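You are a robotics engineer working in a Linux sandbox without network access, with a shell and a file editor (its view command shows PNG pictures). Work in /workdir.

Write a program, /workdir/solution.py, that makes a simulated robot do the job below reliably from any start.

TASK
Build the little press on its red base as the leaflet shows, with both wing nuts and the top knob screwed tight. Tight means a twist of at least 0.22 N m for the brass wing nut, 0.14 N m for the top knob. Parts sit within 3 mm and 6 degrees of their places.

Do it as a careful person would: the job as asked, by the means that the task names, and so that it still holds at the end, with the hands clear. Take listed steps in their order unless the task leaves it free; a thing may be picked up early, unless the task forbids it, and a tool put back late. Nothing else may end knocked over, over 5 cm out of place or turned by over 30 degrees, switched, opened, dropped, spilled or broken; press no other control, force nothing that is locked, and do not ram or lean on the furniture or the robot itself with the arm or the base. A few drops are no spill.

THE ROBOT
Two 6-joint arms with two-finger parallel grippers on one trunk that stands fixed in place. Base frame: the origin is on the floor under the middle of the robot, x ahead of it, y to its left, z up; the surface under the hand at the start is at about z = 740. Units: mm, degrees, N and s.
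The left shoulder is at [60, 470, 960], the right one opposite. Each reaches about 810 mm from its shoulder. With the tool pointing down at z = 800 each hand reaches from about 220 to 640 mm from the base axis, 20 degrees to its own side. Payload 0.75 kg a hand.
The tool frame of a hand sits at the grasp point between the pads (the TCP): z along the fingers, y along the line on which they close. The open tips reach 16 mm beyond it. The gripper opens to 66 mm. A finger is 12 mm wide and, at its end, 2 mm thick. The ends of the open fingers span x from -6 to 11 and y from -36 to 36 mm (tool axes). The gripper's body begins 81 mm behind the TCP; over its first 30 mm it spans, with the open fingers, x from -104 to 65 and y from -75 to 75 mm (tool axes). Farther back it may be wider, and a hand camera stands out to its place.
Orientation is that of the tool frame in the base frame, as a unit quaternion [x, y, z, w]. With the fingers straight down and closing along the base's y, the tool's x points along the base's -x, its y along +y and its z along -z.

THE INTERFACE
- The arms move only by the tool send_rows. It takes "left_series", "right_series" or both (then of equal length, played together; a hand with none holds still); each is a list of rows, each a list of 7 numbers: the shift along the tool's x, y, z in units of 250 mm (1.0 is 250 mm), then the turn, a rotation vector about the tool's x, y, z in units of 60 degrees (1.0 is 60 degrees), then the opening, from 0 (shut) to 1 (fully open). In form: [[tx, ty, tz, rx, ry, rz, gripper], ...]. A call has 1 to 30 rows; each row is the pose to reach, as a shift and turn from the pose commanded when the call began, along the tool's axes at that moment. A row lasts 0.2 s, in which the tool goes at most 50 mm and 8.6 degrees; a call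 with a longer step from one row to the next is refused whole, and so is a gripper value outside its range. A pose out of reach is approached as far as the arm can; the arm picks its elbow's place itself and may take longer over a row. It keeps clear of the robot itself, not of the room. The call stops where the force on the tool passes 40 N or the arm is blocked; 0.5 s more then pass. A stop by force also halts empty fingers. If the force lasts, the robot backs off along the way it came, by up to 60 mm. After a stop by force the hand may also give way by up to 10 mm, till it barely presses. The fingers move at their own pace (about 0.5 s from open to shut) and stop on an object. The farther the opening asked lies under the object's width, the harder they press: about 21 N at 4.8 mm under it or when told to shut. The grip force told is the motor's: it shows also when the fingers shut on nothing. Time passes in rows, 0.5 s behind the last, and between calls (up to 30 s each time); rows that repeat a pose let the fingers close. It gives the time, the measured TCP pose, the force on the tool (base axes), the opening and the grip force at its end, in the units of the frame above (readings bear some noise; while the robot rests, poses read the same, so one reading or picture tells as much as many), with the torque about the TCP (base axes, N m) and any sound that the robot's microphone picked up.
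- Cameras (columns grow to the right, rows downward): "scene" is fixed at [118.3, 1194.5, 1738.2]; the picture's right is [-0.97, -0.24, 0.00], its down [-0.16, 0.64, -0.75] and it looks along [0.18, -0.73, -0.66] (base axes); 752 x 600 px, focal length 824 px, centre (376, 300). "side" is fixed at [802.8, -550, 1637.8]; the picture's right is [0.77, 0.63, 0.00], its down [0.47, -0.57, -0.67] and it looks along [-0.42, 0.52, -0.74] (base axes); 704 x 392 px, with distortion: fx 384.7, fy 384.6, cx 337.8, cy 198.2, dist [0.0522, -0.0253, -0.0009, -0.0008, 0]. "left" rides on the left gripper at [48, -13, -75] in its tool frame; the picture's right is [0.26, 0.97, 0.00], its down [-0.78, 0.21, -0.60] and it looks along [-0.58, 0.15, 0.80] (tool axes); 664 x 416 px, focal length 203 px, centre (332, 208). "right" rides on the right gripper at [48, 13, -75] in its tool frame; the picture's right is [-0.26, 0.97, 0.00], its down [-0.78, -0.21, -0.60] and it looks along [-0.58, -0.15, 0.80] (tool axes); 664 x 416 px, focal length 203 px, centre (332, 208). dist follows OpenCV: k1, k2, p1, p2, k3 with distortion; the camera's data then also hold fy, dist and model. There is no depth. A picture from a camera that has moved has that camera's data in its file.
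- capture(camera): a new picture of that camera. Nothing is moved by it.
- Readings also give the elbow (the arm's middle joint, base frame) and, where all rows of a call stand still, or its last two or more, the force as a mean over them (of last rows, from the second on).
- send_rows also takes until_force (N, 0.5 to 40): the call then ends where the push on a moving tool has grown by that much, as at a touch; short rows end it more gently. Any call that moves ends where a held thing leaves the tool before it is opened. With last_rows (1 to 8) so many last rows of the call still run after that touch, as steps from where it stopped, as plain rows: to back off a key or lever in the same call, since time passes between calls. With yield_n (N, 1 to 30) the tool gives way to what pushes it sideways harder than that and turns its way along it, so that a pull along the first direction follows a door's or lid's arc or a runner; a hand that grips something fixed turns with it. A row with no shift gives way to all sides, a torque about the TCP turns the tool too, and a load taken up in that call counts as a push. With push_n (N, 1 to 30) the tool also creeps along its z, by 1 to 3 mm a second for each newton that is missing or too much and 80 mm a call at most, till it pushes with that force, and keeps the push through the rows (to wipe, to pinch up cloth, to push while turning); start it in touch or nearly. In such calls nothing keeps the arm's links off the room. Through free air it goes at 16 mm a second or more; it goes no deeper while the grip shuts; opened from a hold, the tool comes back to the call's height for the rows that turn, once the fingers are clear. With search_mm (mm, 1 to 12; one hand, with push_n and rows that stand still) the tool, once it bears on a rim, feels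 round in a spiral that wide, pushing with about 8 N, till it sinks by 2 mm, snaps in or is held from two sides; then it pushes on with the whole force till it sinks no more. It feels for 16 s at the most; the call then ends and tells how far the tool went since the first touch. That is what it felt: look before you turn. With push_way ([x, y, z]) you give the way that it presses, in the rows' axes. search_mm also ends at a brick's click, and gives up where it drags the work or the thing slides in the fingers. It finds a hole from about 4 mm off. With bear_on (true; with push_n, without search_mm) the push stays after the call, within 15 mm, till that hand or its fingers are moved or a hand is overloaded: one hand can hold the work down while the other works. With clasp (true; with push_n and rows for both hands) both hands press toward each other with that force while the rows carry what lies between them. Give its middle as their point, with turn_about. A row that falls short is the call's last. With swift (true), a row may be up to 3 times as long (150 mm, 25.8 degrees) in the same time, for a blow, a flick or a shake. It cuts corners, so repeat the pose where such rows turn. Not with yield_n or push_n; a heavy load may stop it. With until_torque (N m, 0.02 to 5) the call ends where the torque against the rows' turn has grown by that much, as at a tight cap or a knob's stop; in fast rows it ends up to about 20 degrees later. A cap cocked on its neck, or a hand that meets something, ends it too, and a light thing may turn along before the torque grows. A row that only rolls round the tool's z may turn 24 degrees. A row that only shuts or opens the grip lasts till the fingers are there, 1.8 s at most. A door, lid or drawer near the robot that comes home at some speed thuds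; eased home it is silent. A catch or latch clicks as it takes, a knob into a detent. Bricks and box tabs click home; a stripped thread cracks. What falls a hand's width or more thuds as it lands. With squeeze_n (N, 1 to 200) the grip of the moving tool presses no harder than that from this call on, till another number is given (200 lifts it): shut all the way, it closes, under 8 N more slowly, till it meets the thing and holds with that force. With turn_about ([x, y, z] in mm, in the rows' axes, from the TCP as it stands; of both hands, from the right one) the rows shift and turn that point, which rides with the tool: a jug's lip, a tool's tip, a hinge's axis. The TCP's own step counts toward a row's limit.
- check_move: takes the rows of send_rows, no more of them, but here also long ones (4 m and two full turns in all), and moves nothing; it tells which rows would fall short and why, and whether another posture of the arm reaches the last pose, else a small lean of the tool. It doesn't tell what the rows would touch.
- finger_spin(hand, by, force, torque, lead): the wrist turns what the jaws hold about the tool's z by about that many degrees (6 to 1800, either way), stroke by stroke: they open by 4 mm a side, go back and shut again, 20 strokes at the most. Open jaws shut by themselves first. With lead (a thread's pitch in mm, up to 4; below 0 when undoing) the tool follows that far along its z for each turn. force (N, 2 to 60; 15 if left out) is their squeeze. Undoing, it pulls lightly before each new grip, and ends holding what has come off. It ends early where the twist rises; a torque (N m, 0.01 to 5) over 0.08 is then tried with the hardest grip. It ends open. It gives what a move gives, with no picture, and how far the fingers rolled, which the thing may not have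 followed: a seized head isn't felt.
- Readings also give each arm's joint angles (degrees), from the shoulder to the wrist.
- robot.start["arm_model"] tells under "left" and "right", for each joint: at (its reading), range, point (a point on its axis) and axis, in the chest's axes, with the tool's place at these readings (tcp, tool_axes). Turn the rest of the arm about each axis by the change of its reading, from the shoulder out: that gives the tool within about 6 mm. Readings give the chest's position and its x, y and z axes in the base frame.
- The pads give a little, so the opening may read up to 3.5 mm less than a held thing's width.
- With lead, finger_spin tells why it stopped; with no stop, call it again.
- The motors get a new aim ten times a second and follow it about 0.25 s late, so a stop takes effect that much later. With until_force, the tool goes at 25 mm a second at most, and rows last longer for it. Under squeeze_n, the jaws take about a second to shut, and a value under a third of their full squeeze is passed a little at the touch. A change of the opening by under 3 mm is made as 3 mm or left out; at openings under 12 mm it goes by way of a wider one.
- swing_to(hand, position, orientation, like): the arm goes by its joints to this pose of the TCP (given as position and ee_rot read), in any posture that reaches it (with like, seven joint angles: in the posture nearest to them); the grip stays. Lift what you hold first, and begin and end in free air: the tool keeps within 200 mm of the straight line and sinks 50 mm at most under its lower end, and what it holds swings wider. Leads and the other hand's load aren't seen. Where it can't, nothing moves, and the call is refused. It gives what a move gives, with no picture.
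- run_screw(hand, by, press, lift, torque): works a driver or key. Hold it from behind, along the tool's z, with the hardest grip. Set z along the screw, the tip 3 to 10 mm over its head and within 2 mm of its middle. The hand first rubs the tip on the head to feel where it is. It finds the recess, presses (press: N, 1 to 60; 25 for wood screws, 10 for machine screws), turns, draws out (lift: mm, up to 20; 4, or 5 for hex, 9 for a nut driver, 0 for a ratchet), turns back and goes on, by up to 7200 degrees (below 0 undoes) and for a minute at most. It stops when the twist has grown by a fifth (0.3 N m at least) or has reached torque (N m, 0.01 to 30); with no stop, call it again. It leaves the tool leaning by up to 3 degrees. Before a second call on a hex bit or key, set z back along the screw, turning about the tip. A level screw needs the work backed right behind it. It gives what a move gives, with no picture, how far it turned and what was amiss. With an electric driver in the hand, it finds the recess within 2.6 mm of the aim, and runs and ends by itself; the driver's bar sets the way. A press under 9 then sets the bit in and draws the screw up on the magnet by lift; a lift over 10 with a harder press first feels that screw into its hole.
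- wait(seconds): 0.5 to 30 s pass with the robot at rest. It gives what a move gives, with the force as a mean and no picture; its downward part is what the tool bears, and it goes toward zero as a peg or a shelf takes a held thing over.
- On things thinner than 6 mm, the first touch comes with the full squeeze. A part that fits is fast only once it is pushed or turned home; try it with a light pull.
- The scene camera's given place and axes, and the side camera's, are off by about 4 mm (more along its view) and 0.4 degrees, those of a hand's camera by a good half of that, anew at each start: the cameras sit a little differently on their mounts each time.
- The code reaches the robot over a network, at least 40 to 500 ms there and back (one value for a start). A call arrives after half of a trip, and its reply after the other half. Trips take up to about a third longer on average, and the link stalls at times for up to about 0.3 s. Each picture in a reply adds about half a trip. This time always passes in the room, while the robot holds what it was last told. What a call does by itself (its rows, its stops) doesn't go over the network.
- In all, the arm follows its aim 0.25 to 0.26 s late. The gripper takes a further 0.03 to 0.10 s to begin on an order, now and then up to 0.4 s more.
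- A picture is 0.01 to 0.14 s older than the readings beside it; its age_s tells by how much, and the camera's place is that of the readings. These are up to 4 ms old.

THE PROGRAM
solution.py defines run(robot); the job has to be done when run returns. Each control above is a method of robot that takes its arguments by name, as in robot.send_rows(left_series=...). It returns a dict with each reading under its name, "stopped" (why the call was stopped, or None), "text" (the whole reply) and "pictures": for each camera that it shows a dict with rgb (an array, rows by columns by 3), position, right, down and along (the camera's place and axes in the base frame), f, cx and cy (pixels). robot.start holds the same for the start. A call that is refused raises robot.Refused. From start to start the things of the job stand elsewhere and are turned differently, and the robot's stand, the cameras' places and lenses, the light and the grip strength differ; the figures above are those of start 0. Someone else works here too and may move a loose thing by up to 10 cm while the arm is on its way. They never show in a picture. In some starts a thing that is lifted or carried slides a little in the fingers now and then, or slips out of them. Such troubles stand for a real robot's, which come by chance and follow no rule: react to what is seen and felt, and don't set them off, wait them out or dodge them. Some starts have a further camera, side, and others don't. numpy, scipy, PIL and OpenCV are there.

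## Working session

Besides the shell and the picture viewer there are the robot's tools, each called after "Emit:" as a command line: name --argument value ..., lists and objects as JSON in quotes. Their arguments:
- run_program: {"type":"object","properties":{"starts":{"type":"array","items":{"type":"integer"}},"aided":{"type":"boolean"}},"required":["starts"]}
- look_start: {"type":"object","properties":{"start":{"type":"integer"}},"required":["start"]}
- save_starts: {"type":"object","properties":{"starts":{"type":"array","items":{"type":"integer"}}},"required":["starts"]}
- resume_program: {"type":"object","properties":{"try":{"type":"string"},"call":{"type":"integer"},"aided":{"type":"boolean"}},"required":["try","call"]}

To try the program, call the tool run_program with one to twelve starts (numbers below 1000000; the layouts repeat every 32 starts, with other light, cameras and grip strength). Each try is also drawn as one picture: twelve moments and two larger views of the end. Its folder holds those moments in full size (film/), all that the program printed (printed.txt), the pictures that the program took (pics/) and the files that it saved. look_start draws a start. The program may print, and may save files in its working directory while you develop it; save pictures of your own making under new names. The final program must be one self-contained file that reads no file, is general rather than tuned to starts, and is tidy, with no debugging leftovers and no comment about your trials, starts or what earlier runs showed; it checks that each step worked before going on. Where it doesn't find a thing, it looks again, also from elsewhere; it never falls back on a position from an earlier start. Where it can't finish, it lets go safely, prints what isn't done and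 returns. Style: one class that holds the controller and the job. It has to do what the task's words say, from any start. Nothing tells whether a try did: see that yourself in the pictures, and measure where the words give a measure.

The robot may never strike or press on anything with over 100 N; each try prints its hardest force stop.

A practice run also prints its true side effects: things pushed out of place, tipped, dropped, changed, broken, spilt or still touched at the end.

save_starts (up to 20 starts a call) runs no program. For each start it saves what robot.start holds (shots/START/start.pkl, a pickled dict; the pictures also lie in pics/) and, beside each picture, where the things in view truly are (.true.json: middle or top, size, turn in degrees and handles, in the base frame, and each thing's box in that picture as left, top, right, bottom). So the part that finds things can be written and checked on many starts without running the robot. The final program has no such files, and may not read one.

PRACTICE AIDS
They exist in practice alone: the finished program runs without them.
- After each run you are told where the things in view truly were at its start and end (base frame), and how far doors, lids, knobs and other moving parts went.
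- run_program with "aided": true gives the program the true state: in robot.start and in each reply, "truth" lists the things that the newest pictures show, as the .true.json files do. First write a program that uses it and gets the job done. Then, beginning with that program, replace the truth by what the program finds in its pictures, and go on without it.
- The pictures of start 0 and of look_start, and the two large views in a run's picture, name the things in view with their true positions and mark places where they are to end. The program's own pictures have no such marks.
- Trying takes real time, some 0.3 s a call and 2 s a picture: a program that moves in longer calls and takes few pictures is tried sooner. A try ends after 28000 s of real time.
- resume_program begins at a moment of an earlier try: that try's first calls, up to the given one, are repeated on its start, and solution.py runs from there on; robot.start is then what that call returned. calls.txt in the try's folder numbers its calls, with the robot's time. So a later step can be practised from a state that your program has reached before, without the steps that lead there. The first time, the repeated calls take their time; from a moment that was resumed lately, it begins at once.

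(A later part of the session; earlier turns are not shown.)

```bash
cd /workdir; ls -la . dev dev/src runs; cat dev/build.sh
```

```text
.:
total 40
drwxr-xr-x  8 agent agent 4096 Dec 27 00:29 .
drwxr-xr-x 22 root  root  4096 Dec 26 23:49 ..
drwxr-xr-x  4 agent agent 4096 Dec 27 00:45 dev
drwxr-xr-x  2 agent agent 4096 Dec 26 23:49 pics
drwxr-xr-x  9 agent agent 4096 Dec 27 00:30 runs
drwxr-xr-x 22 agent agent 4096 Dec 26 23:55 shots
-rw-r--r--  1 agent agent 2271 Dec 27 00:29 solution.py
drwxr-xr-x  3 agent agent 4096 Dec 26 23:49 start0
drwxr-xr-x  2 agent agent 4096 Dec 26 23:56 view

dev:
total 2094088
drwxr-xr-x 4 agent agent      4096 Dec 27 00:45 .
drwxr-xr-x 8 agent agent      4096 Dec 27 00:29 ..
drwxr-xr-x 2 agent agent      4096 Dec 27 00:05 __pycache__
-rwxr-xr-x 1 agent agent        62 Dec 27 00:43 build.sh
-rw-r--r-- 1 agent agent      2727 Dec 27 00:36 common.py
-rw-r--r-- 1 agent agent      1518 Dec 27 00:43 dbg.py
-rw-r--r-- 1 agent agent      2181 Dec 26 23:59 e1.py
-rw-r--r-- 1 agent agent    210760 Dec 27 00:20 err0.pkl
-rw-r--r-- 1 agent agent      2909 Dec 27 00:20 errfit.py
-rw-r--r-- 1 agent agent      2865 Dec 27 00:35 fing.py
-rw-r--r-- 1 agent agent      5659 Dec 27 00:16 geo.py
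-rw-r--r-- 1 agent agent      3597 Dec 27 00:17 joint.py
-rw-r--r-- 1 agent agent 563676677 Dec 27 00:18 joint0.pkl
-rw-r--r-- 1 agent agent 563677258 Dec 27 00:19 joint1.pkl
-rw-r--r-- 1 agent agent      4794 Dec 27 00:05 kin.py
-rw-r--r-- 1 agent agent      1725 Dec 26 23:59 lib0.py
-rw-r--r-- 1 agent agent 198895102 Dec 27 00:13 obs_base.pkl
-rw-r--r-- 1 agent agent 198895498 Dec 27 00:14 obs_base2.pkl
-rw-r--r-- 1 agent agent 198895519 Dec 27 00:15 obs_base3.pkl
-rw-r--r-- 1 agent agent 419892935 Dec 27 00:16 obs_parts.pkl
-rw-r--r-- 1 agent agent     32972 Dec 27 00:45 press.py
drwxr-xr-x 2 agent agent      4096 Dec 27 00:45 src
-rw-r--r-- 1 agent agent       675 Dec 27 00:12 t1.py
-rw-r--r-- 1 agent agent       849 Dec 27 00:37 t10.py
-rw-r--r-- 1 agent agent       570 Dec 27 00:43 t11.py
-rw-r--r-- 1 agent agent      1271 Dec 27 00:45 t12.py
-rw-r--r-- 1 agent agent      1370 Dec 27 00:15 t2.py
-rw-r--r-- 1 agent agent       389 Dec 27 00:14 t3.py
-rw-r--r-- 1 agent agent      1227 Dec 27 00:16 t4.py
-rw-r--r-- 1 agent agent       669 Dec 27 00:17 t5.py
-rw-r--r-- 1 agent agent       433 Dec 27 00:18 t6.py
-rw-r--r-- 1 agent agent       584 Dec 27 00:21 t7.py
-rw-r--r-- 1 agent agent      1309 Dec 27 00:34 t8.py
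-rw-r--r-- 1 agent agent      2278 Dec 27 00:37 t9.py
-rw-r--r-- 1 agent agent      9813 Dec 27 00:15 vis.py

dev/src:
total 52
drwxr-xr-x 2 agent agent  4096 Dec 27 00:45 .
drwxr-xr-x 4 agent agent  4096 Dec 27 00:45 ..
-rw-r--r-- 1 agent agent  5360 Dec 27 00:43 10_head.py
-rw-r--r-- 1 agent agent  6273 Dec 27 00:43 20_shapes.py
-rw-r--r-- 1 agent agent 11275 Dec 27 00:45 30_vision.py
-rw-r--r-- 1 agent agent   849 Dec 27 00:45 35_find.py
-rw-r--r-- 1 agent agent  2261 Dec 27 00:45 40_room.py
-rw-r--r-- 1 agent agent  6954 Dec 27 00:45 60_control.py

runs:
total 36
drwxr-xr-x 9 agent agent 4096 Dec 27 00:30 .
drwxr-xr-x 8 agent agent 4096 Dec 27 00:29 ..
drwxr-xr-x 3 agent agent 4096 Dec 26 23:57 003_start5
drwxr-xr-x 4 agent agent 4096 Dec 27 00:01 004_start0
drwxr-xr-x 4 agent agent 4096 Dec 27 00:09 005_start0
drwxr-xr-x 4 agent agent 4096 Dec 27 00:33 006_start0
drwxr-xr-x 4 agent agent 4096 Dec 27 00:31 006_start11
drwxr-xr-x 4 agent agent 4096 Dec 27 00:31 006_start14
drwxr-xr-x 4 agent agent 4096 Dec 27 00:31 006_start5
#!/bin/bash
cat /workdir/dev/src/*.py > /workdir/dev/press.py
```

```bash
cd /workdir/dev/src; cat 10_head.py 20_shapes.py
```

```text
"""Builds the little press on its red base.

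Each arm is calibrated against the base with its hand camera. Every part is found
by its colours, measured by fitting a model of it to the edges in a picture, carried
(by way of the table where one grip cannot do it) and guided home by sight.
Lengths are in mm and angles in degrees; a pose is a 4 x 4 matrix.
"""
from types import SimpleNamespace

import cv2
import numpy as np
from scipy.optimize import least_squares
from scipy.spatial import ConvexHull
from scipy.spatial.transform import Rotation

X, Y, Z = range(3)
TABLE_Z = 740.0


# ------------------------------------------------------------------ poses

def shift(x=0.0, y=0.0, z=0.0):
    offset = np.stack(np.broadcast_arrays(x, y, z), -1)
    pose = np.tile(np.eye(4), offset.shape[:-1] + (1, 1))
    pose[..., :3, 3] = offset
    return pose


def turn(axis, degrees):
    angle = np.radians(degrees)
    i, j = (axis + 1) % 3, (axis + 2) % 3
    pose = np.tile(np.eye(4), np.shape(angle) + (1, 1))
    pose[..., i, i] = pose[..., j, j] = np.cos(angle)
    pose[..., j, i] = np.sin(angle)
    pose[..., i, j] = -np.sin(angle)
    return pose


def inverse(pose):
    return np.linalg.inv(pose)


def apply(pose, points):
    return np.asarray(points, float) @ np.swapaxes(pose[..., :3, :3], -1, -2) + (
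        pose[:3, 3] if pose.ndim == 2 else pose[..., None, :3, 3])


def from_twist(twist):
    """The pose for a shift and a rotation vector."""
    pose = shift(*twist[:3])
    pose[:3, :3] = Rotation.from_rotvec(twist[3:], degrees=True).as_matrix()
    return pose


def to_twist(pose):
    spin = Rotation.from_matrix(pose[..., :3, :3]).as_rotvec(degrees=True)
    return np.concatenate([pose[..., :3, 3], spin], -1)


def from_axes(position, axes):
    pose = shift(*position)
    pose[:3, :3] = Rotation.from_matrix(np.transpose(axes)).as_matrix()
    return pose


def carry_over(pose):
    """The matrix that takes twists from the frame at pose into the frame it is given in."""
    axes = pose[:3, :3]
    lever = np.radians(np.cross(pose[:3, 3], axes.T).T)
    return np.block([[axes, lever], [np.zeros((3, 3)), axes]])


def spread(*sigmas):
    return np.diag(np.square(np.array(sigmas, float)))


def yaw_of(pose):
    return np.degrees(np.arctan2(pose[1, 0], pose[0, 0]))


def tilt_of(pose):
    return np.degrees(np.arccos(np.clip(pose[..., 2, 2], -1, 1)))


def wrap(degrees, period=360):
    return (degrees + period / 2) % period - period / 2


# ------------------------------------------------------------------ the arms

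DOWN = turn(Y, 180)
UPPER_ARM = shift(60, 0, 300)
FOREARM = shift(z=300)
HAND = shift(z=200)
FULL_GAP = 66.0
FINGERTIP = np.array([3.6, 0.0, 16.0])
JOINT_LOW = np.array([-120, -95, 26, -120, 14, -170])
JOINT_HIGH = np.array([120, 66, 165, 120, 121, 170])


def link_poses(joints):
    """Upper arm, forearm and tool, seen from the shoulder."""
    waist, shoulder, elbow, twist, pitch, roll = np.moveaxis(joints, -1, 0)
    upper = turn(Z, waist) @ turn(Y, shoulder)
    fore = upper @ UPPER_ARM @ turn(Y, elbow)
    return upper, fore, fore @ FOREARM @ turn(Z, twist) @ turn(Y, pitch) @ turn(Z, roll) @ HAND


def forward(joints):
    return link_poses(joints)[2]


def backward(tool):
    """The joint angles for tool poses seen from the shoulder; NaN where out of reach."""
    x, y, z = np.moveaxis((tool @ inverse(HAND))[..., :3, 3], -1, 0)
    upper, fore = np.linalg.norm(UPPER_ARM[:3, 3]), FOREARM[2, 3]
    span = np.sqrt(x * x + y * y + z * z)
    line = np.degrees(np.arctan2(np.hypot(x, y), z))
    with np.errstate(invalid='ignore'):
        above = np.degrees(np.arccos((upper ** 2 + span ** 2 - fore ** 2) / (2 * upper * span)))
        below = np.degrees(np.arccos((fore ** 2 + span ** 2 - upper ** 2) / (2 * fore * span)))
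    waist = np.degrees(np.arctan2(y, x))
    shoulder = line - above - np.degrees(np.arctan2(UPPER_ARM[0, 3], UPPER_ARM[2, 3]))
    wrist = turn(Y, -line - below) @ turn(Z, -waist) @ tool
    twist = np.degrees(np.arctan2(wrist[..., 1, 2], wrist[..., 0, 2]))
    roll = np.degrees(np.arctan2(wrist[..., 2, 1], -wrist[..., 2, 0]))
    return np.stack([waist, shoulder, line + below - shoulder, twist, tilt_of(wrist), roll], -1)


def room_in_joints(joints):
    """Degrees left to the nearest joint limit; below zero where the posture is not to be had."""
    room = np.minimum(joints - JOINT_LOW, JOINT_HIGH - joints).min(-1)
    return np.nan_to_num(room, nan=-99.0)


def joint_play(joints):
    """By how much each motor's aim leads its joint: the middle and half the width of that band."""
    upper, fore, tool = link_poses(joints)
    elbow, wrist = fore[:3, 3], (fore @ FOREARM)[:3, 3]
    weights = [(0.7 * elbow, 7.8), ((elbow + wrist) / 2, 9.8), (0.6 * wrist + 0.4 * tool[:3, 3], 9.8)]
    pitch_axis = (fore @ turn(Z, joints[3]))[:3, Y]
    hinges = [(0, np.zeros(3), upper[:3, Y]), (1, elbow, upper[:3, Y]),
              (2, wrist, fore[:3, Z]), (2, wrist, pitch_axis)]
    load = np.zeros(6)
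    load[1:5] = [sum(np.cross(at - pivot, (0, 0, -weight)) @ axis for at, weight in weights[first:]) / 1000
                 for first, pivot, axis in hinges]
    middle = -np.array([0, 0.12, 0.11, 0.9, 0.3, 0]) * load
    half = np.array([0.13, 0.15, 0.1, 0.13, 0.25, 0.12]) + np.array([0, 0.07, 0.1, 0.3, 0.1, 0]) * np.abs(load)
    return middle, half


# ------------------------------------------------------------------ models of the things

GROUND, RED, SHADE, WOOD, BRASS, BLACK, STEEL, FINGER = range(8)
PAINTS = np.array([[1, 1, 1], [.85, .28, .33], [.36, .07, .09], [1.05, .74, .55],
                   [.9, .66, .18], [.25, .27, .32], [1, 1, 1.15], [.3, .3, .36]])
OPPONENT = np.array([[.4, .45, .15], [1.3, -1.3, 0], [.7, .7, -1.4]], np.float32)


def box(x0, x1, y0, y1, z0, z1):
    return np.array([[x, y, z] for x in (x0, x1) for y in (y0, y1) for z in (z0, z1)], float)


def lathe(profile, sides=24, x=0.0, y=0.0):
    angles = np.arange(sides) * 2 * np.pi / sides
    return np.array([[x + r * np.cos(a), y + r * np.sin(a), z] for r, z in profile for a in angles])


def rod(radius, z0, z1, sides=20, x=0.0, y=0.0):
    return lathe([(radius, z0), (radius, z1)], sides, x, y)


def arc(r0, r1, z0, z1, first, last, count):
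    section = box(r0, r1, 0, 0, z0, z1)[[0, 1, 4, 5]]
    cuts = apply(turn(Z, np.linspace(first, last, count + 1)), section)
    return [np.vstack(pair) for pair in zip(cuts, cuts[1:])]


def make_shape(pieces, step=2.0):
    """A body of convex pieces, each (corners, paint) or (corners, top paint, side paint).

    Holds the planes of the faces, for casting rays, and points along the edges, for fitting.
    """
    planes, first, paint, samples = [], [], [], []
    for number, (corners, *paints) in enumerate(pieces):
        hull = ConvexHull(corners)
        alike = (np.abs(hull.equations[:, None] - hull.equations) * [1, 1, 1, .02]).max(2) < 2e-3
        faces, face_of = np.unique(alike.argmax(1), return_inverse=True)
        face_of = face_of + len(planes)
        first.append(len(planes))
        planes += list(hull.equations[faces])
        paint += [paints[0] if plane[2] > .5 else paints[-1] for plane in hull.equations[faces]]
        for a, neighbours in enumerate(hull.neighbors):
            for opposite, b in enumerate(neighbours):
                if a < b and face_of[a] != face_of[b]:
                    start, end = corners[np.delete(hull.simplices[a], opposite)]
                    length = np.linalg.norm(end - start)
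                    count = max(1, round(length / step))
                    samples += [[*(start + (end - start) * (k + .5) / count), *(end - start) / length,
                                 face_of[a], face_of[b], number] for k in range(count)]
    samples, planes = np.array(samples), np.array(planes, np.float32)
    faces = samples[:, 6:8].astype(int)
    return SimpleNamespace(
        pieces=[piece[0] for piece in pieces], corners=np.vstack([piece[0] for piece in pieces]),
        planes=planes, first=np.array(first), paint=np.array(paint),
        owner=np.repeat(np.arange(len(first)), np.diff(first + [len(planes)])),
        points=samples[:, :3], along=samples[:, 3:6], faces=faces, piece=samples[:, 8].astype(int),
        sharp=(planes[faces[:, 0], :3] * planes[faces[:, 1], :3]).sum(1) < .88)


FLOOR_Z = 12.0
POST_Y = 88.0
STAVE_RADIUS = 50.0


def base_pieces():
    red = arc(69.5, 74.9, FLOOR_Z, 26.2, -172.5, 172.5, 16)
    for slot in range(0, 360, 72):
        red += arc(40.7, 44.7, FLOOR_Z, 19.3, slot - 26.2, slot + 26.2, 6)
        red += arc(55.1, 60.5, FLOOR_Z, 21.5, slot - 26.2, slot + 26.2, 6)
    steel = []
    for side in (-1, 1):
        red += [box(-15.7, 15.7, side * 65, side * 120.2, 0, 10),
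                box(-97.5, -68.5, side * 9.2, side * 12.5, FLOOR_Z, 22.2)]
        steel += [rod(7, 10, 123.7, 16, y=side * POST_Y),
                  lathe([(3.3, 123.7), (3.3, 153), (1.8, 155)], 16, y=side * POST_Y)]
    return ([(piece, RED, SHADE) for piece in red] + [(piece, STEEL) for piece in steel]
            + [(rod(72.4, 0, FLOOR_Z, 32), SHADE), (box(-97.5, -68.5, -12.5, 12.5, 10, FLOOR_Z), SHADE)])


def stave_pieces():
    pieces = [(apply(turn(Z, angle), box(46.3, 54.3, -8.8, 8.8, 0, 80)), WOOD) for angle in (-22, 0, 22)]
    for z0, z1 in ((17.3, 24.6), (47, 57.6)):
        pieces += [(piece, BLACK) for piece in arc(53.5, 58, z0, z1, -31, 31, 8)]
    return [(corners - (STAVE_RADIUS, 0, 0), paint) for corners, paint in pieces]


def beam_pieces():
    holes = [(rod(4, 70.5, 71.55, 16, x=x), BLACK) for x in (-POST_Y, POST_Y)]
    return holes + [(rod(43.3, 0, 11.5, 32), WOOD), (box(-105, 105, -16, 16, 50.3, 71.5), WOOD),
                    (rod(14.8, 11.5, 17.6), BLACK), (rod(6.5, 17.6, 90, 16), STEEL),
                    (rod(11, 71.5, 73), BRASS), (rod(8.7, 90, 92.5), STEEL),
                    (box(-4.7, 4.7, -4.7, 4.7, 92.5, 106), STEEL), (rod(2.5, 106, 115, 12), STEEL)]


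def wheel_pieces():
    pieces = arc(37.1, 45, 0, 11.1, 0, 360, 24)
    for quarter in turn(Z, np.arange(4) * 90):
        pieces += [apply(quarter, box(5, 12, -12, 12, 0, 11.1)), apply(quarter, box(12, 38, -2.8, 2.8, 2.8, 8))]
    return [(piece, RED) for piece in pieces]


def nut_pieces():
    wing = [(7.3, 1), (16.6, 6.5), (20.3, 11.4), (20.8, 18.2), (17.3, 22.3), (12.6, 21.6), (8, 15.2)]
    return [(rod(8.5, 0, 11.3), BRASS)] + [
        (np.array([[side * x, y, z] for x, z in wing for y in (-1.5, 1.5)]), BRASS) for side in (-1, 1)]


def finger_pieces(gap):
    root = [(18.7, y, -34.9) for y in (7.1, 24.6)]
    wedge = ([(x, y, 16.2) for x in (-1.25, 8.5) for y in (0, 1.6)] + root
             + [(-26.1, y, -52.6) for y in (7, 23)] + [(x, y, -57.5) for x in (-22.7, 20.5) for y in (7.2, 24)])
    knuckle = root + [(17.8 + 9.9 * np.cos(a), y, -49.3 + 9.9 * np.sin(a))
                      for a in np.radians(np.arange(-90, 60, 20)) for y in (7.1, 26)]
    pieces = np.array(wedge), np.array(knuckle), box(-18.5, 20.5, 7.7, 23.7, -80, -57)
    return [((piece + (0, gap / 2, 0)) * (1, side, 1), FINGER) for side in (1, -1) for piece in pieces]


SHAPES = {
    'base': make_shape(base_pieces(), 2.5),
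    'plate': make_shape([(rod(40, 0, 2, 40), STEEL), (rod(4, 2, 12, 16), STEEL), (rod(7.7, 12, 26), STEEL)], 1.5),
    'stave': make_shape(stave_pieces()),
    'hoop': make_shape([(piece, STEEL) for piece in arc(56.5, 59.7, 0, 16, 0, 360, 40)], 3),
    'beam': make_shape(beam_pieces()),
    'nut': make_shape(nut_pieces(), 1.0),
    'wheel': make_shape(wheel_pieces()),
    'knob': make_shape([(rod(13, 11.5, 22, 24), BLACK), (rod(7, 0, 11.5, 16), BRASS)], 1.0),
}
```

```bash
cd /workdir/dev/src; cat 30_vision.py 35_find.py 40_room.py
```

```text
# ------------------------------------------------------------------ measuring in pictures

def given_pose(picture):
    return from_axes(picture['position'], [picture[axis] for axis in ('right', 'down', 'along')])


def make_view(picture, pose):
    """A picture freed of distortion and colour cast, taken by a camera at pose."""
    rgb, focal = picture['rgb'], picture['f']
    centre = np.array([picture['cx'], picture['cy']]) - 0.5
    if picture.get('dist') is not None:
        lens, plain = (np.array([[focal, 0, centre[0]], [0, fy, centre[1]], [0, 0, 1]])
                       for fy in (picture.get('fy', focal), focal))
        rgb = cv2.undistort(rgb, lens, np.array(picture['dist']), None, plain)
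    view = SimpleNamespace(rgb=rgb, focal=focal, centre=centre, size=np.array(rgb.shape[1::-1]), pose=pose,
                           hidden=np.zeros(rgb.shape[:2], np.uint8))
    x, y = np.mgrid[260:640:8, -600:600:8].reshape(2, -1)
    pixels, seen = pixels_of(view, apply(inverse(pose), np.c_[x, y, np.full(x.shape, TABLE_Z)]))
    colours = pick_pixels(rgb, pixels[seen]).astype(float)
    colours = colours[(colours.min(1) > 55) & (colours.min(1) > 0.6 * colours.max(1))]
    white = np.median(colours, 0) if len(colours) > 10 else np.array([150, 148, 132])
    view.white = white
    view.tones = (rgb / white).astype(np.float32) @ OPPONENT.T
    return view


def project(view, points):
    return points[..., :2] / np.maximum(points[..., 2:], 1) * view.focal + view.centre


def pick_pixels(image, pixels):
    column, row = np.moveaxis(np.clip(pixels.round(), 0, np.array(image.shape[1::-1]) - 1).astype(int), -1, 0)
    return image[row, column]


def pixels_of(view, points):
    """Where points of the camera's frame lie in the picture, and which of them do so clear of the fingers."""
    pixels = project(view, points)
    inside = (points[..., 2] > 15) & ((pixels >= 2) & (pixels < view.size - 3)).all(-1)
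    return pixels, inside & (pick_pixels(view.hidden, pixels) == 0)


def hide_fingers(view, mount, gap):
    for corners, _ in finger_pieces(gap):
        outline = project(view, apply(inverse(mount), corners)).round().astype(np.int32)
        cv2.fillConvexPoly(view.hidden, cv2.convexHull(outline), 1)
    view.hidden = cv2.dilate(view.hidden, np.ones((5, 5), np.uint8))


def cast_rays(shape, eye, rays):
    """How far each ray runs till it meets the shape, and the face that it meets."""
    height = (shape.planes[:, :3] @ eye + shape.planes[:, 3]).astype(np.float32)[:, None]
    depth, face = np.full(len(rays), np.inf), np.zeros(len(rays), int)
    for start in range(0, len(rays), 500):
        some = slice(start, start + 500)
        slope = shape.planes[:, :3] @ rays[some].T.astype(np.float32)
        slope[slope == 0] = 1e-9
        crossing = -height / slope
        entering = np.where(slope < 0, crossing, -np.inf)
        enter = np.maximum.reduceat(entering, shape.first)
        leave = np.minimum.reduceat(np.where(slope > 0, crossing, np.inf), shape.first)
        enter[(enter > leave) | (enter < 0)] = np.inf
        depth[some] = enter.min(0)
        face[some] = np.where(shape.owner[:, None] == enter.argmin(0), entering, -np.inf).argmax(0)
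    return depth, face


def trace(view, bodies, pixels):
    """What the pixels would show of bodies, a list of (shape, pose seen from the camera)."""
    count = len(pixels)
    rays = np.c_[(pixels - view.centre) / view.focal, np.ones(count)]
    hit = SimpleNamespace(depth=np.full(count, 1e6), paint=np.full(count, GROUND), normal=np.zeros((count, 3)),
                          body=np.full(count, -1), piece=np.full(count, -1))
    for number, (shape, pose) in enumerate(bodies):
        corners = project(view, apply(pose, shape.corners))
        near = np.flatnonzero(((pixels >= corners.min(0)) & (pixels <= corners.max(0))).all(1))
        depth, face = cast_rays(shape, inverse(pose)[:3, 3], rays[near] @ pose[:3, :3])
        front = depth < hit.depth[near]
        near, face = near[front], face[front]
        hit.depth[near], hit.paint[near], hit.body[near] = depth[front], shape.paint[face], number
        hit.normal[near], hit.piece[near] = shape.planes[face, :3] @ pose[:3, :3].T, shape.owner[face]
    return hit


def expected_edges(view, shape, pose, others, most=1200):
    """The edge points of a shape that should show, with their directions and changes of colour."""
    facing = (shape.planes[:, :3] @ inverse(pose)[:3, 3] + shape.planes[:, 3] > 0)[shape.faces].sum(1)
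    index = np.flatnonzero((facing == 1) | ((facing == 2) & shape.sharp))
    index = index[pixels_of(view, apply(pose, shape.points[index]))[1]]
    index = index[np.linspace(0, len(index) - 1, min(most, len(index))).astype(int)]
    points = apply(pose, shape.points[index])
    pixels, depth = project(view, points), points[:, 2]
    along = project(view, points + 0.1 * shape.along[index] @ pose[:3, :3].T) - pixels
    length = np.linalg.norm(along, axis=1) + 1e-12
    across = along[:, ::-1] * (1, -1) / length[:, None]
    hit = trace(view, [(shape, pose), *others], np.vstack([pixels - across / 2, pixels + across / 2]))
    far, paint, body, piece = (np.reshape(a, (2, -1)) for a in (hit.depth, hit.paint, hit.body, hit.piece))
    normal = hit.normal.reshape(2, -1, 3)
    slack, stretch = 1 + 2.5 * depth / view.focal, length * 10 * depth / view.focal
    keep = ((body == 0) & (piece == shape.piece[index])).any(0) & (far.min(0) > depth - slack) & (stretch > 0.3)
    keep &= (paint[0] != paint[1]) | ((normal[0] * normal[1]).sum(1) < 0.85) | (np.ptp(far, axis=0) > slack + 2)
    keep &= (paint != SHADE).any(0)
    change = (PAINTS[paint[1]] - PAINTS[paint[0]]) @ OPPONENT.T
    change[(paint == STEEL).any(0)] = 0
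    change /= np.linalg.norm(change, axis=1)[:, None] + 1e-9
    weight = np.where(paint[0] != paint[1], 1, 0.4) * np.minimum(1, stretch)
    return SimpleNamespace(points=points[keep], pixels=pixels[keep], across=across[keep],
                           change=change[keep], weight=weight[keep])


def edge_strength(edges, slopes):
    """How well colour slopes (per edge point, in the last but one axis) match what is expected."""
    return np.where(edges.change.any(1), (slopes * edges.change).sum(-1), np.linalg.norm(slopes, axis=-1))


def find_edges(view, edges, reach):
    """How far across each expected edge the real one lies, in pixels, and how plain it is."""
    steps = np.arange(-reach - 1, reach + 1.01, 0.5)
    line = edges.pixels + edges.across * steps[:, None, None]
    beside = edges.across[:, ::-1] * (-1, 1)
    tones = sum(cv2.remap(view.tones, (line + k * beside).astype(np.float32), None, cv2.INTER_CUBIC,
                          borderMode=cv2.BORDER_REPLICATE) for k in (-1, 0, 1)) / 3
    strength = edge_strength(edges, tones[2:] - tones[:-2])
    before, here, after, steps = strength[:-2], strength[1:-1], strength[2:], steps[2:-2]
    peak = (here >= after) & (here > before) & (here > 0.015) & (pick_pixels(view.hidden, line[2:-2]) == 0)
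    merit = peak * np.sqrt(np.abs(here)) * np.exp(-0.5 * (steps[:, None] / (0.7 * reach)) ** 2)
    best = merit.argmax(0), np.arange(merit.shape[1])
    before, here, after = before[best], here[best], after[best]
    fine = 0.25 * np.clip((before - after) / np.minimum(before - 2 * here + after, -1e-9), -1, 1)
    return steps[best[0]] + fine, peak[best] * here ** 2 / (here ** 2 + 0.06 ** 2)


def edge_slopes(view, edges, pose):
    """By how many pixels each edge moves across itself per twist of the shape in its own frame."""
    points, depth = edges.points, edges.points[:, 2:]
    pull = np.c_[edges.across, -(edges.across * points[:, :2]).sum(1, keepdims=True) / depth] * view.focal / depth
    return np.c_[pull @ pose[:3, :3], np.radians(np.cross(points - pose[:3, 3], pull)) @ pose[:3, :3]]


def best_slide(view, edges, slides):
    """Of the given shifts in the camera's frame, the one that lays the edges best on the picture's."""
    some = np.linspace(0, len(edges.weight) - 1, min(200, len(edges.weight))).astype(int)
    edges = SimpleNamespace(**{name: values[some] for name, values in vars(edges).items()})
    smooth = cv2.GaussianBlur(view.tones, (0, 0), 1.0)
    pixels = project(view, edges.points + slides[:, None]).astype(np.float32)
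    slopes = sum(cv2.remap(cv2.Sobel(smooth, -1, 1 - k, k) / 8, pixels, None, cv2.INTER_NEAREST)
                 * edges.across[:, k:k + 1].astype(np.float32) for k in (0, 1))
    merit = np.tanh(edge_strength(edges, slopes) / 0.08) * (pick_pixels(view.hidden, pixels) == 0)
    return slides[(merit @ edges.weight).argmax()]


def fit_shape(view, shape, guess, doubt, others=(), search=0.0, reaches=(5, 3, 2, 2)):
    """Fits a shape to a picture, from a guess with covariance doubt (for twists in the shape's frame).

    All poses are in the base frame. The guess is first slid by up to search mm across the line of sight.
    """
    from_base = inverse(view.pose)
    others = [(other, from_base @ pose) for other, pose in others]
    guess = pose = from_base @ guess
    fit = SimpleNamespace(pose=view.pose @ guess, quality=0.0, weight=0.0, knowledge=np.zeros((6, 6)))
    edges = expected_edges(view, shape, pose, others)
    if search and len(edges.weight) >= 8:
        middle = edges.points.mean(0)
        steps = np.arange(-search, search + 0.01, max(search / 18, 1.2 * middle[2] / view.focal))
        pose = shift(*best_slide(view, edges, np.stack(np.meshgrid(steps, steps), -1).reshape(-1, 2)
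                                 @ np.linalg.svd(middle[None])[2][1:])) @ pose
        edges = expected_edges(view, shape, pose, others)
    prior = inverse(doubt)
    for number, reach in enumerate(reaches):
        if number:
            edges = expected_edges(view, shape, pose, others)
        if len(edges.weight) < 8:
            return fit
        offsets, plainness = find_edges(view, edges, reach)
        slopes, home, step = edge_slopes(view, edges, pose), to_twist(inverse(pose) @ guess), np.zeros(6)
        for _ in range(6):
            weight = edges.weight * plainness / (1 + ((offsets - slopes @ step) / (0.3 * reach)) ** 2) ** 2
            knowledge = slopes.T @ (slopes * weight[:, None])
            step = np.linalg.solve(knowledge + prior, slopes.T @ (weight * offsets) + prior @ home)
        pose = pose @ from_twist(step)
    agreement = plainness * np.exp(-0.5 * ((offsets - slopes @ step) / 0.7) ** 2)
    fit.pose, fit.knowledge, fit.weight = view.pose @ pose, knowledge, edges.weight.sum()
    fit.quality = agreement @ edges.weight / fit.weight
    return fit


def fit_mount(picture, mount, gap):
    """Where the hand camera truly sits on the tool, from the look of the fingers."""
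    view = make_view(picture, given_pose(picture))
    view.pose = mount
    fingers = make_shape(finger_pieces(gap), 1.5)
    edges = expected_edges(view, fingers, inverse(mount), ())
    edges.weight = edges.weight * edges.change.any(1)
    slide = best_slide(view, edges, np.mgrid[-6:6.1:0.6, -6:6.1:0.6, -10:10.1:1].reshape(3, -1).T)
    lever = carry_over(mount)
    fit = fit_shape(view, fingers, shift(*mount[:3, :3] @ slide), lever @ spread(2, 2, 2, .2, .2, .2) @ lever.T,
                    reaches=(6, 4, 3, 2, 2))
    return inverse(fit.pose) @ mount, fit.quality


# ------------------------------------------------------------------ finding things

def find_base(views):
    x, y = np.mgrid[250:700:3, -400:400:3]
    score = np.zeros(x.shape, np.float32)
    disc = np.hypot(*np.mgrid[-93:94:3, -93:94:3])
    kernel = (disc < 72) / (disc < 72).sum() - 0.5 * (disc > 80) / (disc > 80).sum()
    for view in views:
        pixels, seen = pixels_of(view, apply(inverse(view.pose), np.stack([x, y, np.full(x.shape, TABLE_Z + 18)], -1)))
        c = np.log(pick_pixels(view.rgb, pixels) / view.white + 0.05)
        red = np.clip((c[..., 0] - c[..., 1] - 0.35 - np.maximum(c[..., 1] - c[..., 2], 0)) / 0.25, 0, 1) * seen
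        score += cv2.filter2D(red.astype(np.float32), -1, kernel)
    best = np.unravel_index(score.argmax(), score.shape)
    return shift(x[best], y[best], TABLE_Z), score.max() / len(views)


# ------------------------------------------------------------------ room to move

MAP_CORNER, MAP_CELL, MAP_SIZE = np.array([120, -900]), 2.0, (440, 900)
MARGINS = np.array([0, 2, 4, 6, 9, 12, 16, 22])


def height_map(bodies):
    """For each of the margins, the height above which a point keeps that far from all bodies."""
    heights = np.zeros(MAP_SIZE, np.float32)
    pieces = [apply(pose, piece) for shape, pose in bodies for piece in shape.pieces]
    for corners in sorted(pieces, key=lambda corners: corners[:, 2].max()):
        cells = ((corners[:, :2] - MAP_CORNER) / MAP_CELL)[:, ::-1]
        cv2.fillConvexPoly(heights, cv2.convexHull((cells * 16).round().astype(np.int32)),
                           float(corners[:, 2].max()), shift=4)
    layers = []
    for margin in MARGINS:
        size = 2 * int(margin / MAP_CELL) + 1
        layers.append(cv2.dilate(heights, cv2.getStructuringElement(cv2.MORPH_ELLIPSE, (size, size))) + margin)
    return np.stack(layers, -1).astype(np.int16)


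def clearance(layers, points):
    """How far each cloud of points (the last but one axis) keeps from the bodies; -2 if it meets one."""
    cells = np.clip(((points[..., :2] - MAP_CORNER) / MAP_CELL).round().astype(int), 0, np.array(MAP_SIZE) - 1)
    clear = (points[..., 2:] >= layers[cells[..., 0], cells[..., 1]]).all(-2).sum(-1)
    return np.r_[-2, MARGINS][clear]


def grid_in(x0, x1, y0, y1, z0, z1, step):
    """Points all over the surface of a box."""
    bounds = np.array([[x0, x1], [y0, y1], [z0, z1]], float)
    axes = [np.linspace(low, high, int(np.ceil((high - low) / step)) + 1) for low, high in bounds]
    points = np.stack(np.meshgrid(*axes), -1).reshape(-1, 3)
    return points[(points[:, :, None] == bounds).any((1, 2))]


ONE_FINGER = make_shape(finger_pieces(0)[:3], 7).points
ONE_FINGER = np.vstack([ONE_FINGER[ONE_FINGER[:, 2] > -60], box(-1.25, 8.5, 0, 1.6, 16, 16)[::2]])
HAND_BODY = np.vstack([grid_in(-46, 21, -77, 77, -105, -75, 14), grid_in(20, 66, -28, 28, -97, -67, 14),
                       grid_in(-111, -46, -24, 24, -138, -87, 16), grid_in(-40, 36, -36, 36, -230, -130, 25)])


def hand_points(gap):
    finger = ONE_FINGER + (0, gap / 2, 0)
    return np.vstack([finger, finger * (1, -1, 1), HAND_BODY])
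```

```bash
cd /workdir/dev/src; cat 60_control.py; cat ../dbg.py ../common.py
```

```text
# ------------------------------------------------------------------ the controller and the job

class Setback(Exception):
    """A step that did not work."""


class PressBuilder:
    def __init__(self, robot):
        self.robot = robot
        self.arms = [self.make_arm(side, robot.start) for side in ('left', 'right')]
        self.base = None
        self.parts = []

    # -------------------------------------------------------------- arms and their calibration

    @staticmethod
    def read_pose(reply, side):
        pose = shift(*reply[side + '_position'])
        pose[:3, :3] = Rotation.from_quat(reply[side + '_ee_rot']).as_matrix()
        return pose

    def make_arm(self, side, start):
        shoulder = shift(*np.add(start['chest position'], start['arm_model'][side]['point'][1]))
        tool, picture, gap = self.read_pose(start, side), start['pictures'][side], start[side + '_finger_gap']
        given_mount = inverse(tool) @ given_pose(picture)
        mount, _ = fit_mount(picture, given_mount, gap)
        joints = backward(inverse(shoulder) @ tool)
        return SimpleNamespace(
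            side=side, sign=np.sign(shoulder[1, 3]), shoulder=shoulder, given_mount=given_mount, seen_mount=mount,
            stand=shoulder, offsets=np.zeros(6), mount=mount, errors=np.zeros(15), sightings=[],
            joints=joints, aim=joints + joint_play(joints)[0], gap=gap, opening=1.0, reply=start,
            held=None, grip=None)

    @staticmethod
    def tool_pose(arm, joints=None):
        return arm.stand @ forward((arm.joints if joints is None else joints) + arm.offsets)

    @staticmethod
    def joints_for(arm, tool):
        return backward(inverse(arm.stand) @ tool) - arm.offsets

    def calibrate(self, arm):
        """Fits the joints' zeros, the arm's stand and the camera's turn to all sightings of the base."""
        joints, seen, weights = (np.array(column) for column in zip(*arm.sightings))
        usual = np.array([1.5, 1.5, 1.5, 3, 2, 2, 7, 7, 5, .5, .5, .1, .2, .2, .2])

        def misfit(errors):
            arm.offsets, arm.stand = errors[:6], arm.shoulder @ from_twist(errors[6:12])
            arm.mount = shift(*FINGERTIP) @ from_twist(np.r_[0, 0, 0, errors[12:]]) @ shift(*-FINGERTIP) @ arm.seen_mount
            gaps = to_twist(inverse(self.base) @ self.tool_pose(arm, joints) @ arm.mount @ seen)
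            gaps = np.einsum('nij,nj->ni', weights, gaps)
            return np.r_[(gaps / (1 + np.square(gaps).sum(1, keepdims=True) / 200) ** 0.25).ravel(), errors / usual]

        arm.errors = least_squares(misfit, arm.errors, x_scale=usual, max_nfev=20).x
        misfit(arm.errors)

    # -------------------------------------------------------------- moving

    def send(self, arm, aims, hold=0, quick_roll=False, **options):
        """Plays the motors' aims as rows. Returns why the arm stopped short, or None."""
        poses, last = [], arm.aim
        for aim in aims:
            for count in range(1, 200):
                steps = forward(np.linspace(last, aim, count + 1))
                strides = to_twist(inverse(steps[:-1]) @ steps[1:])
                if (np.linalg.norm(strides[:, :3], axis=1).max() < 45
                        and np.linalg.norm(strides[:, 3:], axis=1).max() < (22 if quick_roll else 8.3)):
                    break
            poses += list(steps[1:])
            last = aim
        poses += poses[-1:] * hold
        origin = forward(arm.aim)
        for first in range(0, len(poses), 30):
            twists = to_twist(inverse(origin) @ np.array(poses[first:first + 30])) / np.repeat([250, 60], 3)
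            rows = [[*map(float, twist), float(arm.opening)] for twist in twists]
            self.take_readings(arm, self.robot.send_rows(**{arm.side + '_series': rows}, **options))
            if arm.reply['stopped']:
                arm.aim = arm.joints.copy()
                return arm.reply['stopped']
            origin = poses[first + len(rows) - 1]
        arm.aim = last
        return None

    def take_readings(self, arm, reply):
        arm.reply, arm.gap = reply, reply[arm.side + '_finger_gap']
        arm.joints = backward(inverse(arm.shoulder) @ self.read_pose(reply, arm.side))

    def drive(self, arm, path, free=True, **options):
        """Takes the joints along a path, leading each by the play that its friction leaves."""
        middle, half = joint_play(arm.joints)
        side = np.clip((arm.aim - arm.joints - middle) / half, -1, 1)
        aims, last = [], arm.joints
        for joints in path:
            side = np.where(np.abs(joints - last) > 0.02, np.sign(joints - last), side)
            middle, half = joint_play(joints)
            aims.append(joints + middle + side * half)
            last = joints
        stopped = self.send(arm, aims, **options)
        if free and not stopped:
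            arm.aim = arm.aim + arm.joints - last
        return stopped

    def straight(self, arm, goal, stride=25.0):
        """The joints along a straight line from where the tool is."""
        start = self.tool_pose(arm)
        spin = to_twist(inverse(start) @ goal)[3:]
        way = goal[:3, 3] - start[:3, 3]
        count = int(max(np.linalg.norm(way) / stride, np.linalg.norm(spin) / 7)) + 1
        poses = [shift(*way * k) @ start @ from_twist(np.r_[0, 0, 0, spin * k]) for k in np.arange(1, count + 1) / count]
        path = self.joints_for(arm, np.array(poses))
        if room_in_joints(path).min() < -8:
            raise Setback('out of reach')
        return path

    def set_gap(self, arm, gap, **options):
        arm.opening = float(np.clip(gap / FULL_GAP, 0, 1))
        self.send(arm, [arm.aim], **options)

    def look(self, arm):
        picture = self.robot.capture(camera=arm.side)['pictures'][arm.side]
        joints = backward(inverse(arm.shoulder) @ given_pose(picture) @ inverse(arm.given_mount))
        arm.aim, arm.joints = arm.aim + joints - arm.joints, joints
        view = make_view(picture, self.tool_pose(arm) @ arm.mount)
        hide_fingers(view, arm.mount, arm.gap)
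        return view

    def sight_base(self, arm, view, others=()):
        """Measures the base in a hand's picture and refines that arm's calibration with it."""
        known = len(arm.sightings) >= 3
        fit = fit_shape(view, SHAPES['base'], self.base, spread(20, 20, 20, 5, 5, 5), others,
                        search=8 if known else 50, reaches=(4, 3, 2, 2) if known else (10, 7, 5, 3, 2, 2))
        if fit.quality > 0.4 and fit.weight > 60:
            seen = inverse(view.pose) @ fit.pose
            lever = carry_over(inverse(seen))
            doubt = inverse(fit.knowledge + 1e-3 * np.eye(6)) + lever @ spread(.4, .4, .4, .1, .1, .1) @ lever.T
            arm.sightings.append((arm.joints, seen, inverse(np.linalg.cholesky(doubt))))
            self.calibrate(arm)
            view.pose = self.tool_pose(arm) @ arm.mount
            fit.pose = view.pose @ seen
        return fit

import pickle, glob, time, json
import press
from press import *
from common import load, truth, sheet, gam, plot
np.set_printoptions(suppress=True,linewidth=200,precision=2)
def logs(*names): return [r for n in names for r in pickle.load(open(f'/workdir/runs/{n}/log.pkl','rb'))]
def campose(p): return from_axes(p['position'],[p[a] for a in('right','down','along')])
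def nominal_mount(h):
    s=1 if h=='left' else -1
    return from_axes([47.6,-12.5*s,-75],np.array([[.2563*s,-.7756,-.5769],[.9666,.2056*s,.153*s],[0,-.5968,.8024]]).T)
def overlay(view,items,others=(),scale=3,crop=None,pad=12,g=.7,text=None):
    B=inverse(view.pose); items=[(s,B@T) for s,T in items]; others=[(s,B@T) for s,T in others]
    pts=[expected_edges(view,sh,T,[o for o in items if o[1] is not T]+others,most=4000).pixels for sh,T in items]; u=np.vstack(pts) if pts else np.zeros((0,2))
    if crop is None: crop=np.r_[np.maximum(u.min(0)-pad,0),np.minimum(u.max(0)+pad,view.size)].astype(int) if len(u) else (0,0,*view.size)
    crop=np.array(crop)
    im=gam(view.rgb[crop[1]:crop[3],crop[0]:crop[2]],g)
    if scale>20: scale=scale/max(im.shape[:2])
    im=cv2.resize(im,None,fx=scale,fy=scale,interpolation=cv2.INTER_CUBIC)
    for k,p in enumerate(pts):
        for q in (p-crop[:2]+.5)*scale-.5: cv2.circle(im,(int(q[0]*4),int(q[1]*4)),4,[(0,255,0),(0,255,255),(0,90,255),(255,0,255)][k%4],-1,cv2.LINE_AA,2)
    if text: cv2.putText(im,text,(4,14),0,.5,(255,255,255),3); cv2.putText(im,text,(4,14),0,.5,(0,0,200),1)
    return im
import pickle, json, glob, cv2, numpy as np
def load(i): return pickle.load(open(f'/workdir/shots/{i}/start.pkl','rb'))
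def truth(i):
    T={}
    for f in glob.glob(f'/workdir/shots/{i}/pics/*.true.json'):
        for t in json.load(open(f))['things']:
            T[(t['name'],tuple(t['centre']))]=t
    return [T[k] for k in sorted(T)]
def proj(c,P):
    P=np.asarray(P,float)-c['position']
    x=P@c['right'];y=P@c['down'];z=P@c['along']
    x=x/z;y=y/z
    if 'dist' in c:
        k1,k2,p1,p2,k3=c['dist'];r2=x*x+y*y
        d=1+k1*r2+k2*r2*r2+k3*r2**3
        x,y=x*d+2*p1*x*y+p2*(r2+2*x*x),y*d+p1*(r2+2*y*y)+2*p2*x*y
    return np.stack([c['f']*x+c['cx'],c.get('fy',c['f'])*y+c['cy']],-1)
def ortho(c,x0,x1,y0,y1,z,res):
    xs=np.arange(x1,x0,-res);ys=np.arange(y1,y0,-res)
    X,Y=np.meshgrid(xs,ys,indexing='ij')
    uv=proj(c,np.stack([X,Y,np.full_like(X,z,dtype=float)],-1)).astype(np.float32)
    return cv2.remap(c['rgb'],uv[...,0],uv[...,1],cv2.INTER_CUBIC)
def sheet(ims,cols,path,scale=1):
    ims=[cv2.resize(i,None,fx=scale,fy=scale,interpolation=cv2.INTER_CUBIC) if scale!=1 else i for i in ims]
    h=max(i.shape[0] for i in ims);w=max(i.shape[1] for i in ims)
    ims=[cv2.copyMakeBorder(np.ascontiguousarray(i),0,h-i.shape[0],0,w-i.shape[1],cv2.BORDER_CONSTANT) for i in ims]
    while len(ims)%cols: ims.append(np.zeros_like(ims[0]))
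    cv2.imwrite('/workdir/view/'+path,np.vstack([np.hstack(ims[i:i+cols]) for i in range(0,len(ims),cols)])[...,::-1])
def gam(im,g=0.7): return (255*(im/255.)**g).astype(np.uint8)
COL=[(220,30,30),(30,120,220),(30,160,30),(230,140,0),(150,50,200),(0,170,170),(120,80,30),(230,80,170),(90,90,90),(160,160,0),(0,0,0),(0,0,160)]
def plot(series,title='',W=630,H=480,lines=False):
    im=np.full((H,W,3),255,np.uint8); A=np.vstack([np.c_[s[0],s[1]] for s in series if len(s[0])]); lo,hi=A.min(0),A.max(0); pad=(hi-lo)*.06+1e-6; lo-=pad; hi+=pad
    px=lambda x,y:(int(45+(x-lo[0])/(hi[0]-lo[0])*(W-50)),int(H-22-(y-lo[1])/(hi[1]-lo[1])*(H-26)))
    for a in(0,1):
        st=10**np.floor(np.log10((hi[a]-lo[a])/4)); st*=max(k for k in(1,2,5) if st*k<=(hi[a]-lo[a])/4)
        for t in np.arange(np.ceil(lo[a]/st)*st,hi[a],st):
            p,q=(px(t,lo[1]),px(t,hi[1])) if a==0 else (px(lo[0],t),px(hi[0],t)); cv2.line(im,p,q,(220,220,220))
            cv2.putText(im,'%g'%round(t,4),(p[0]-10,H-6) if a==0 else (2,p[1]+4),0,.4,(0,0,0))
    for k,s in enumerate(series):
        c=COL[(s[2] if len(s)>2 else k)%12]; P=[px(x,y) for x,y in zip(s[0],s[1])]
        for p in P: cv2.circle(im,p,3,c,-1 if len(s)<4 or s[3] else 1,cv2.LINE_AA)
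        if lines and P: cv2.polylines(im,[np.array(P)],False,c,1,cv2.LINE_AA)
    cv2.putText(im,title,(60,16),0,.55,(0,0,0)); return im
```

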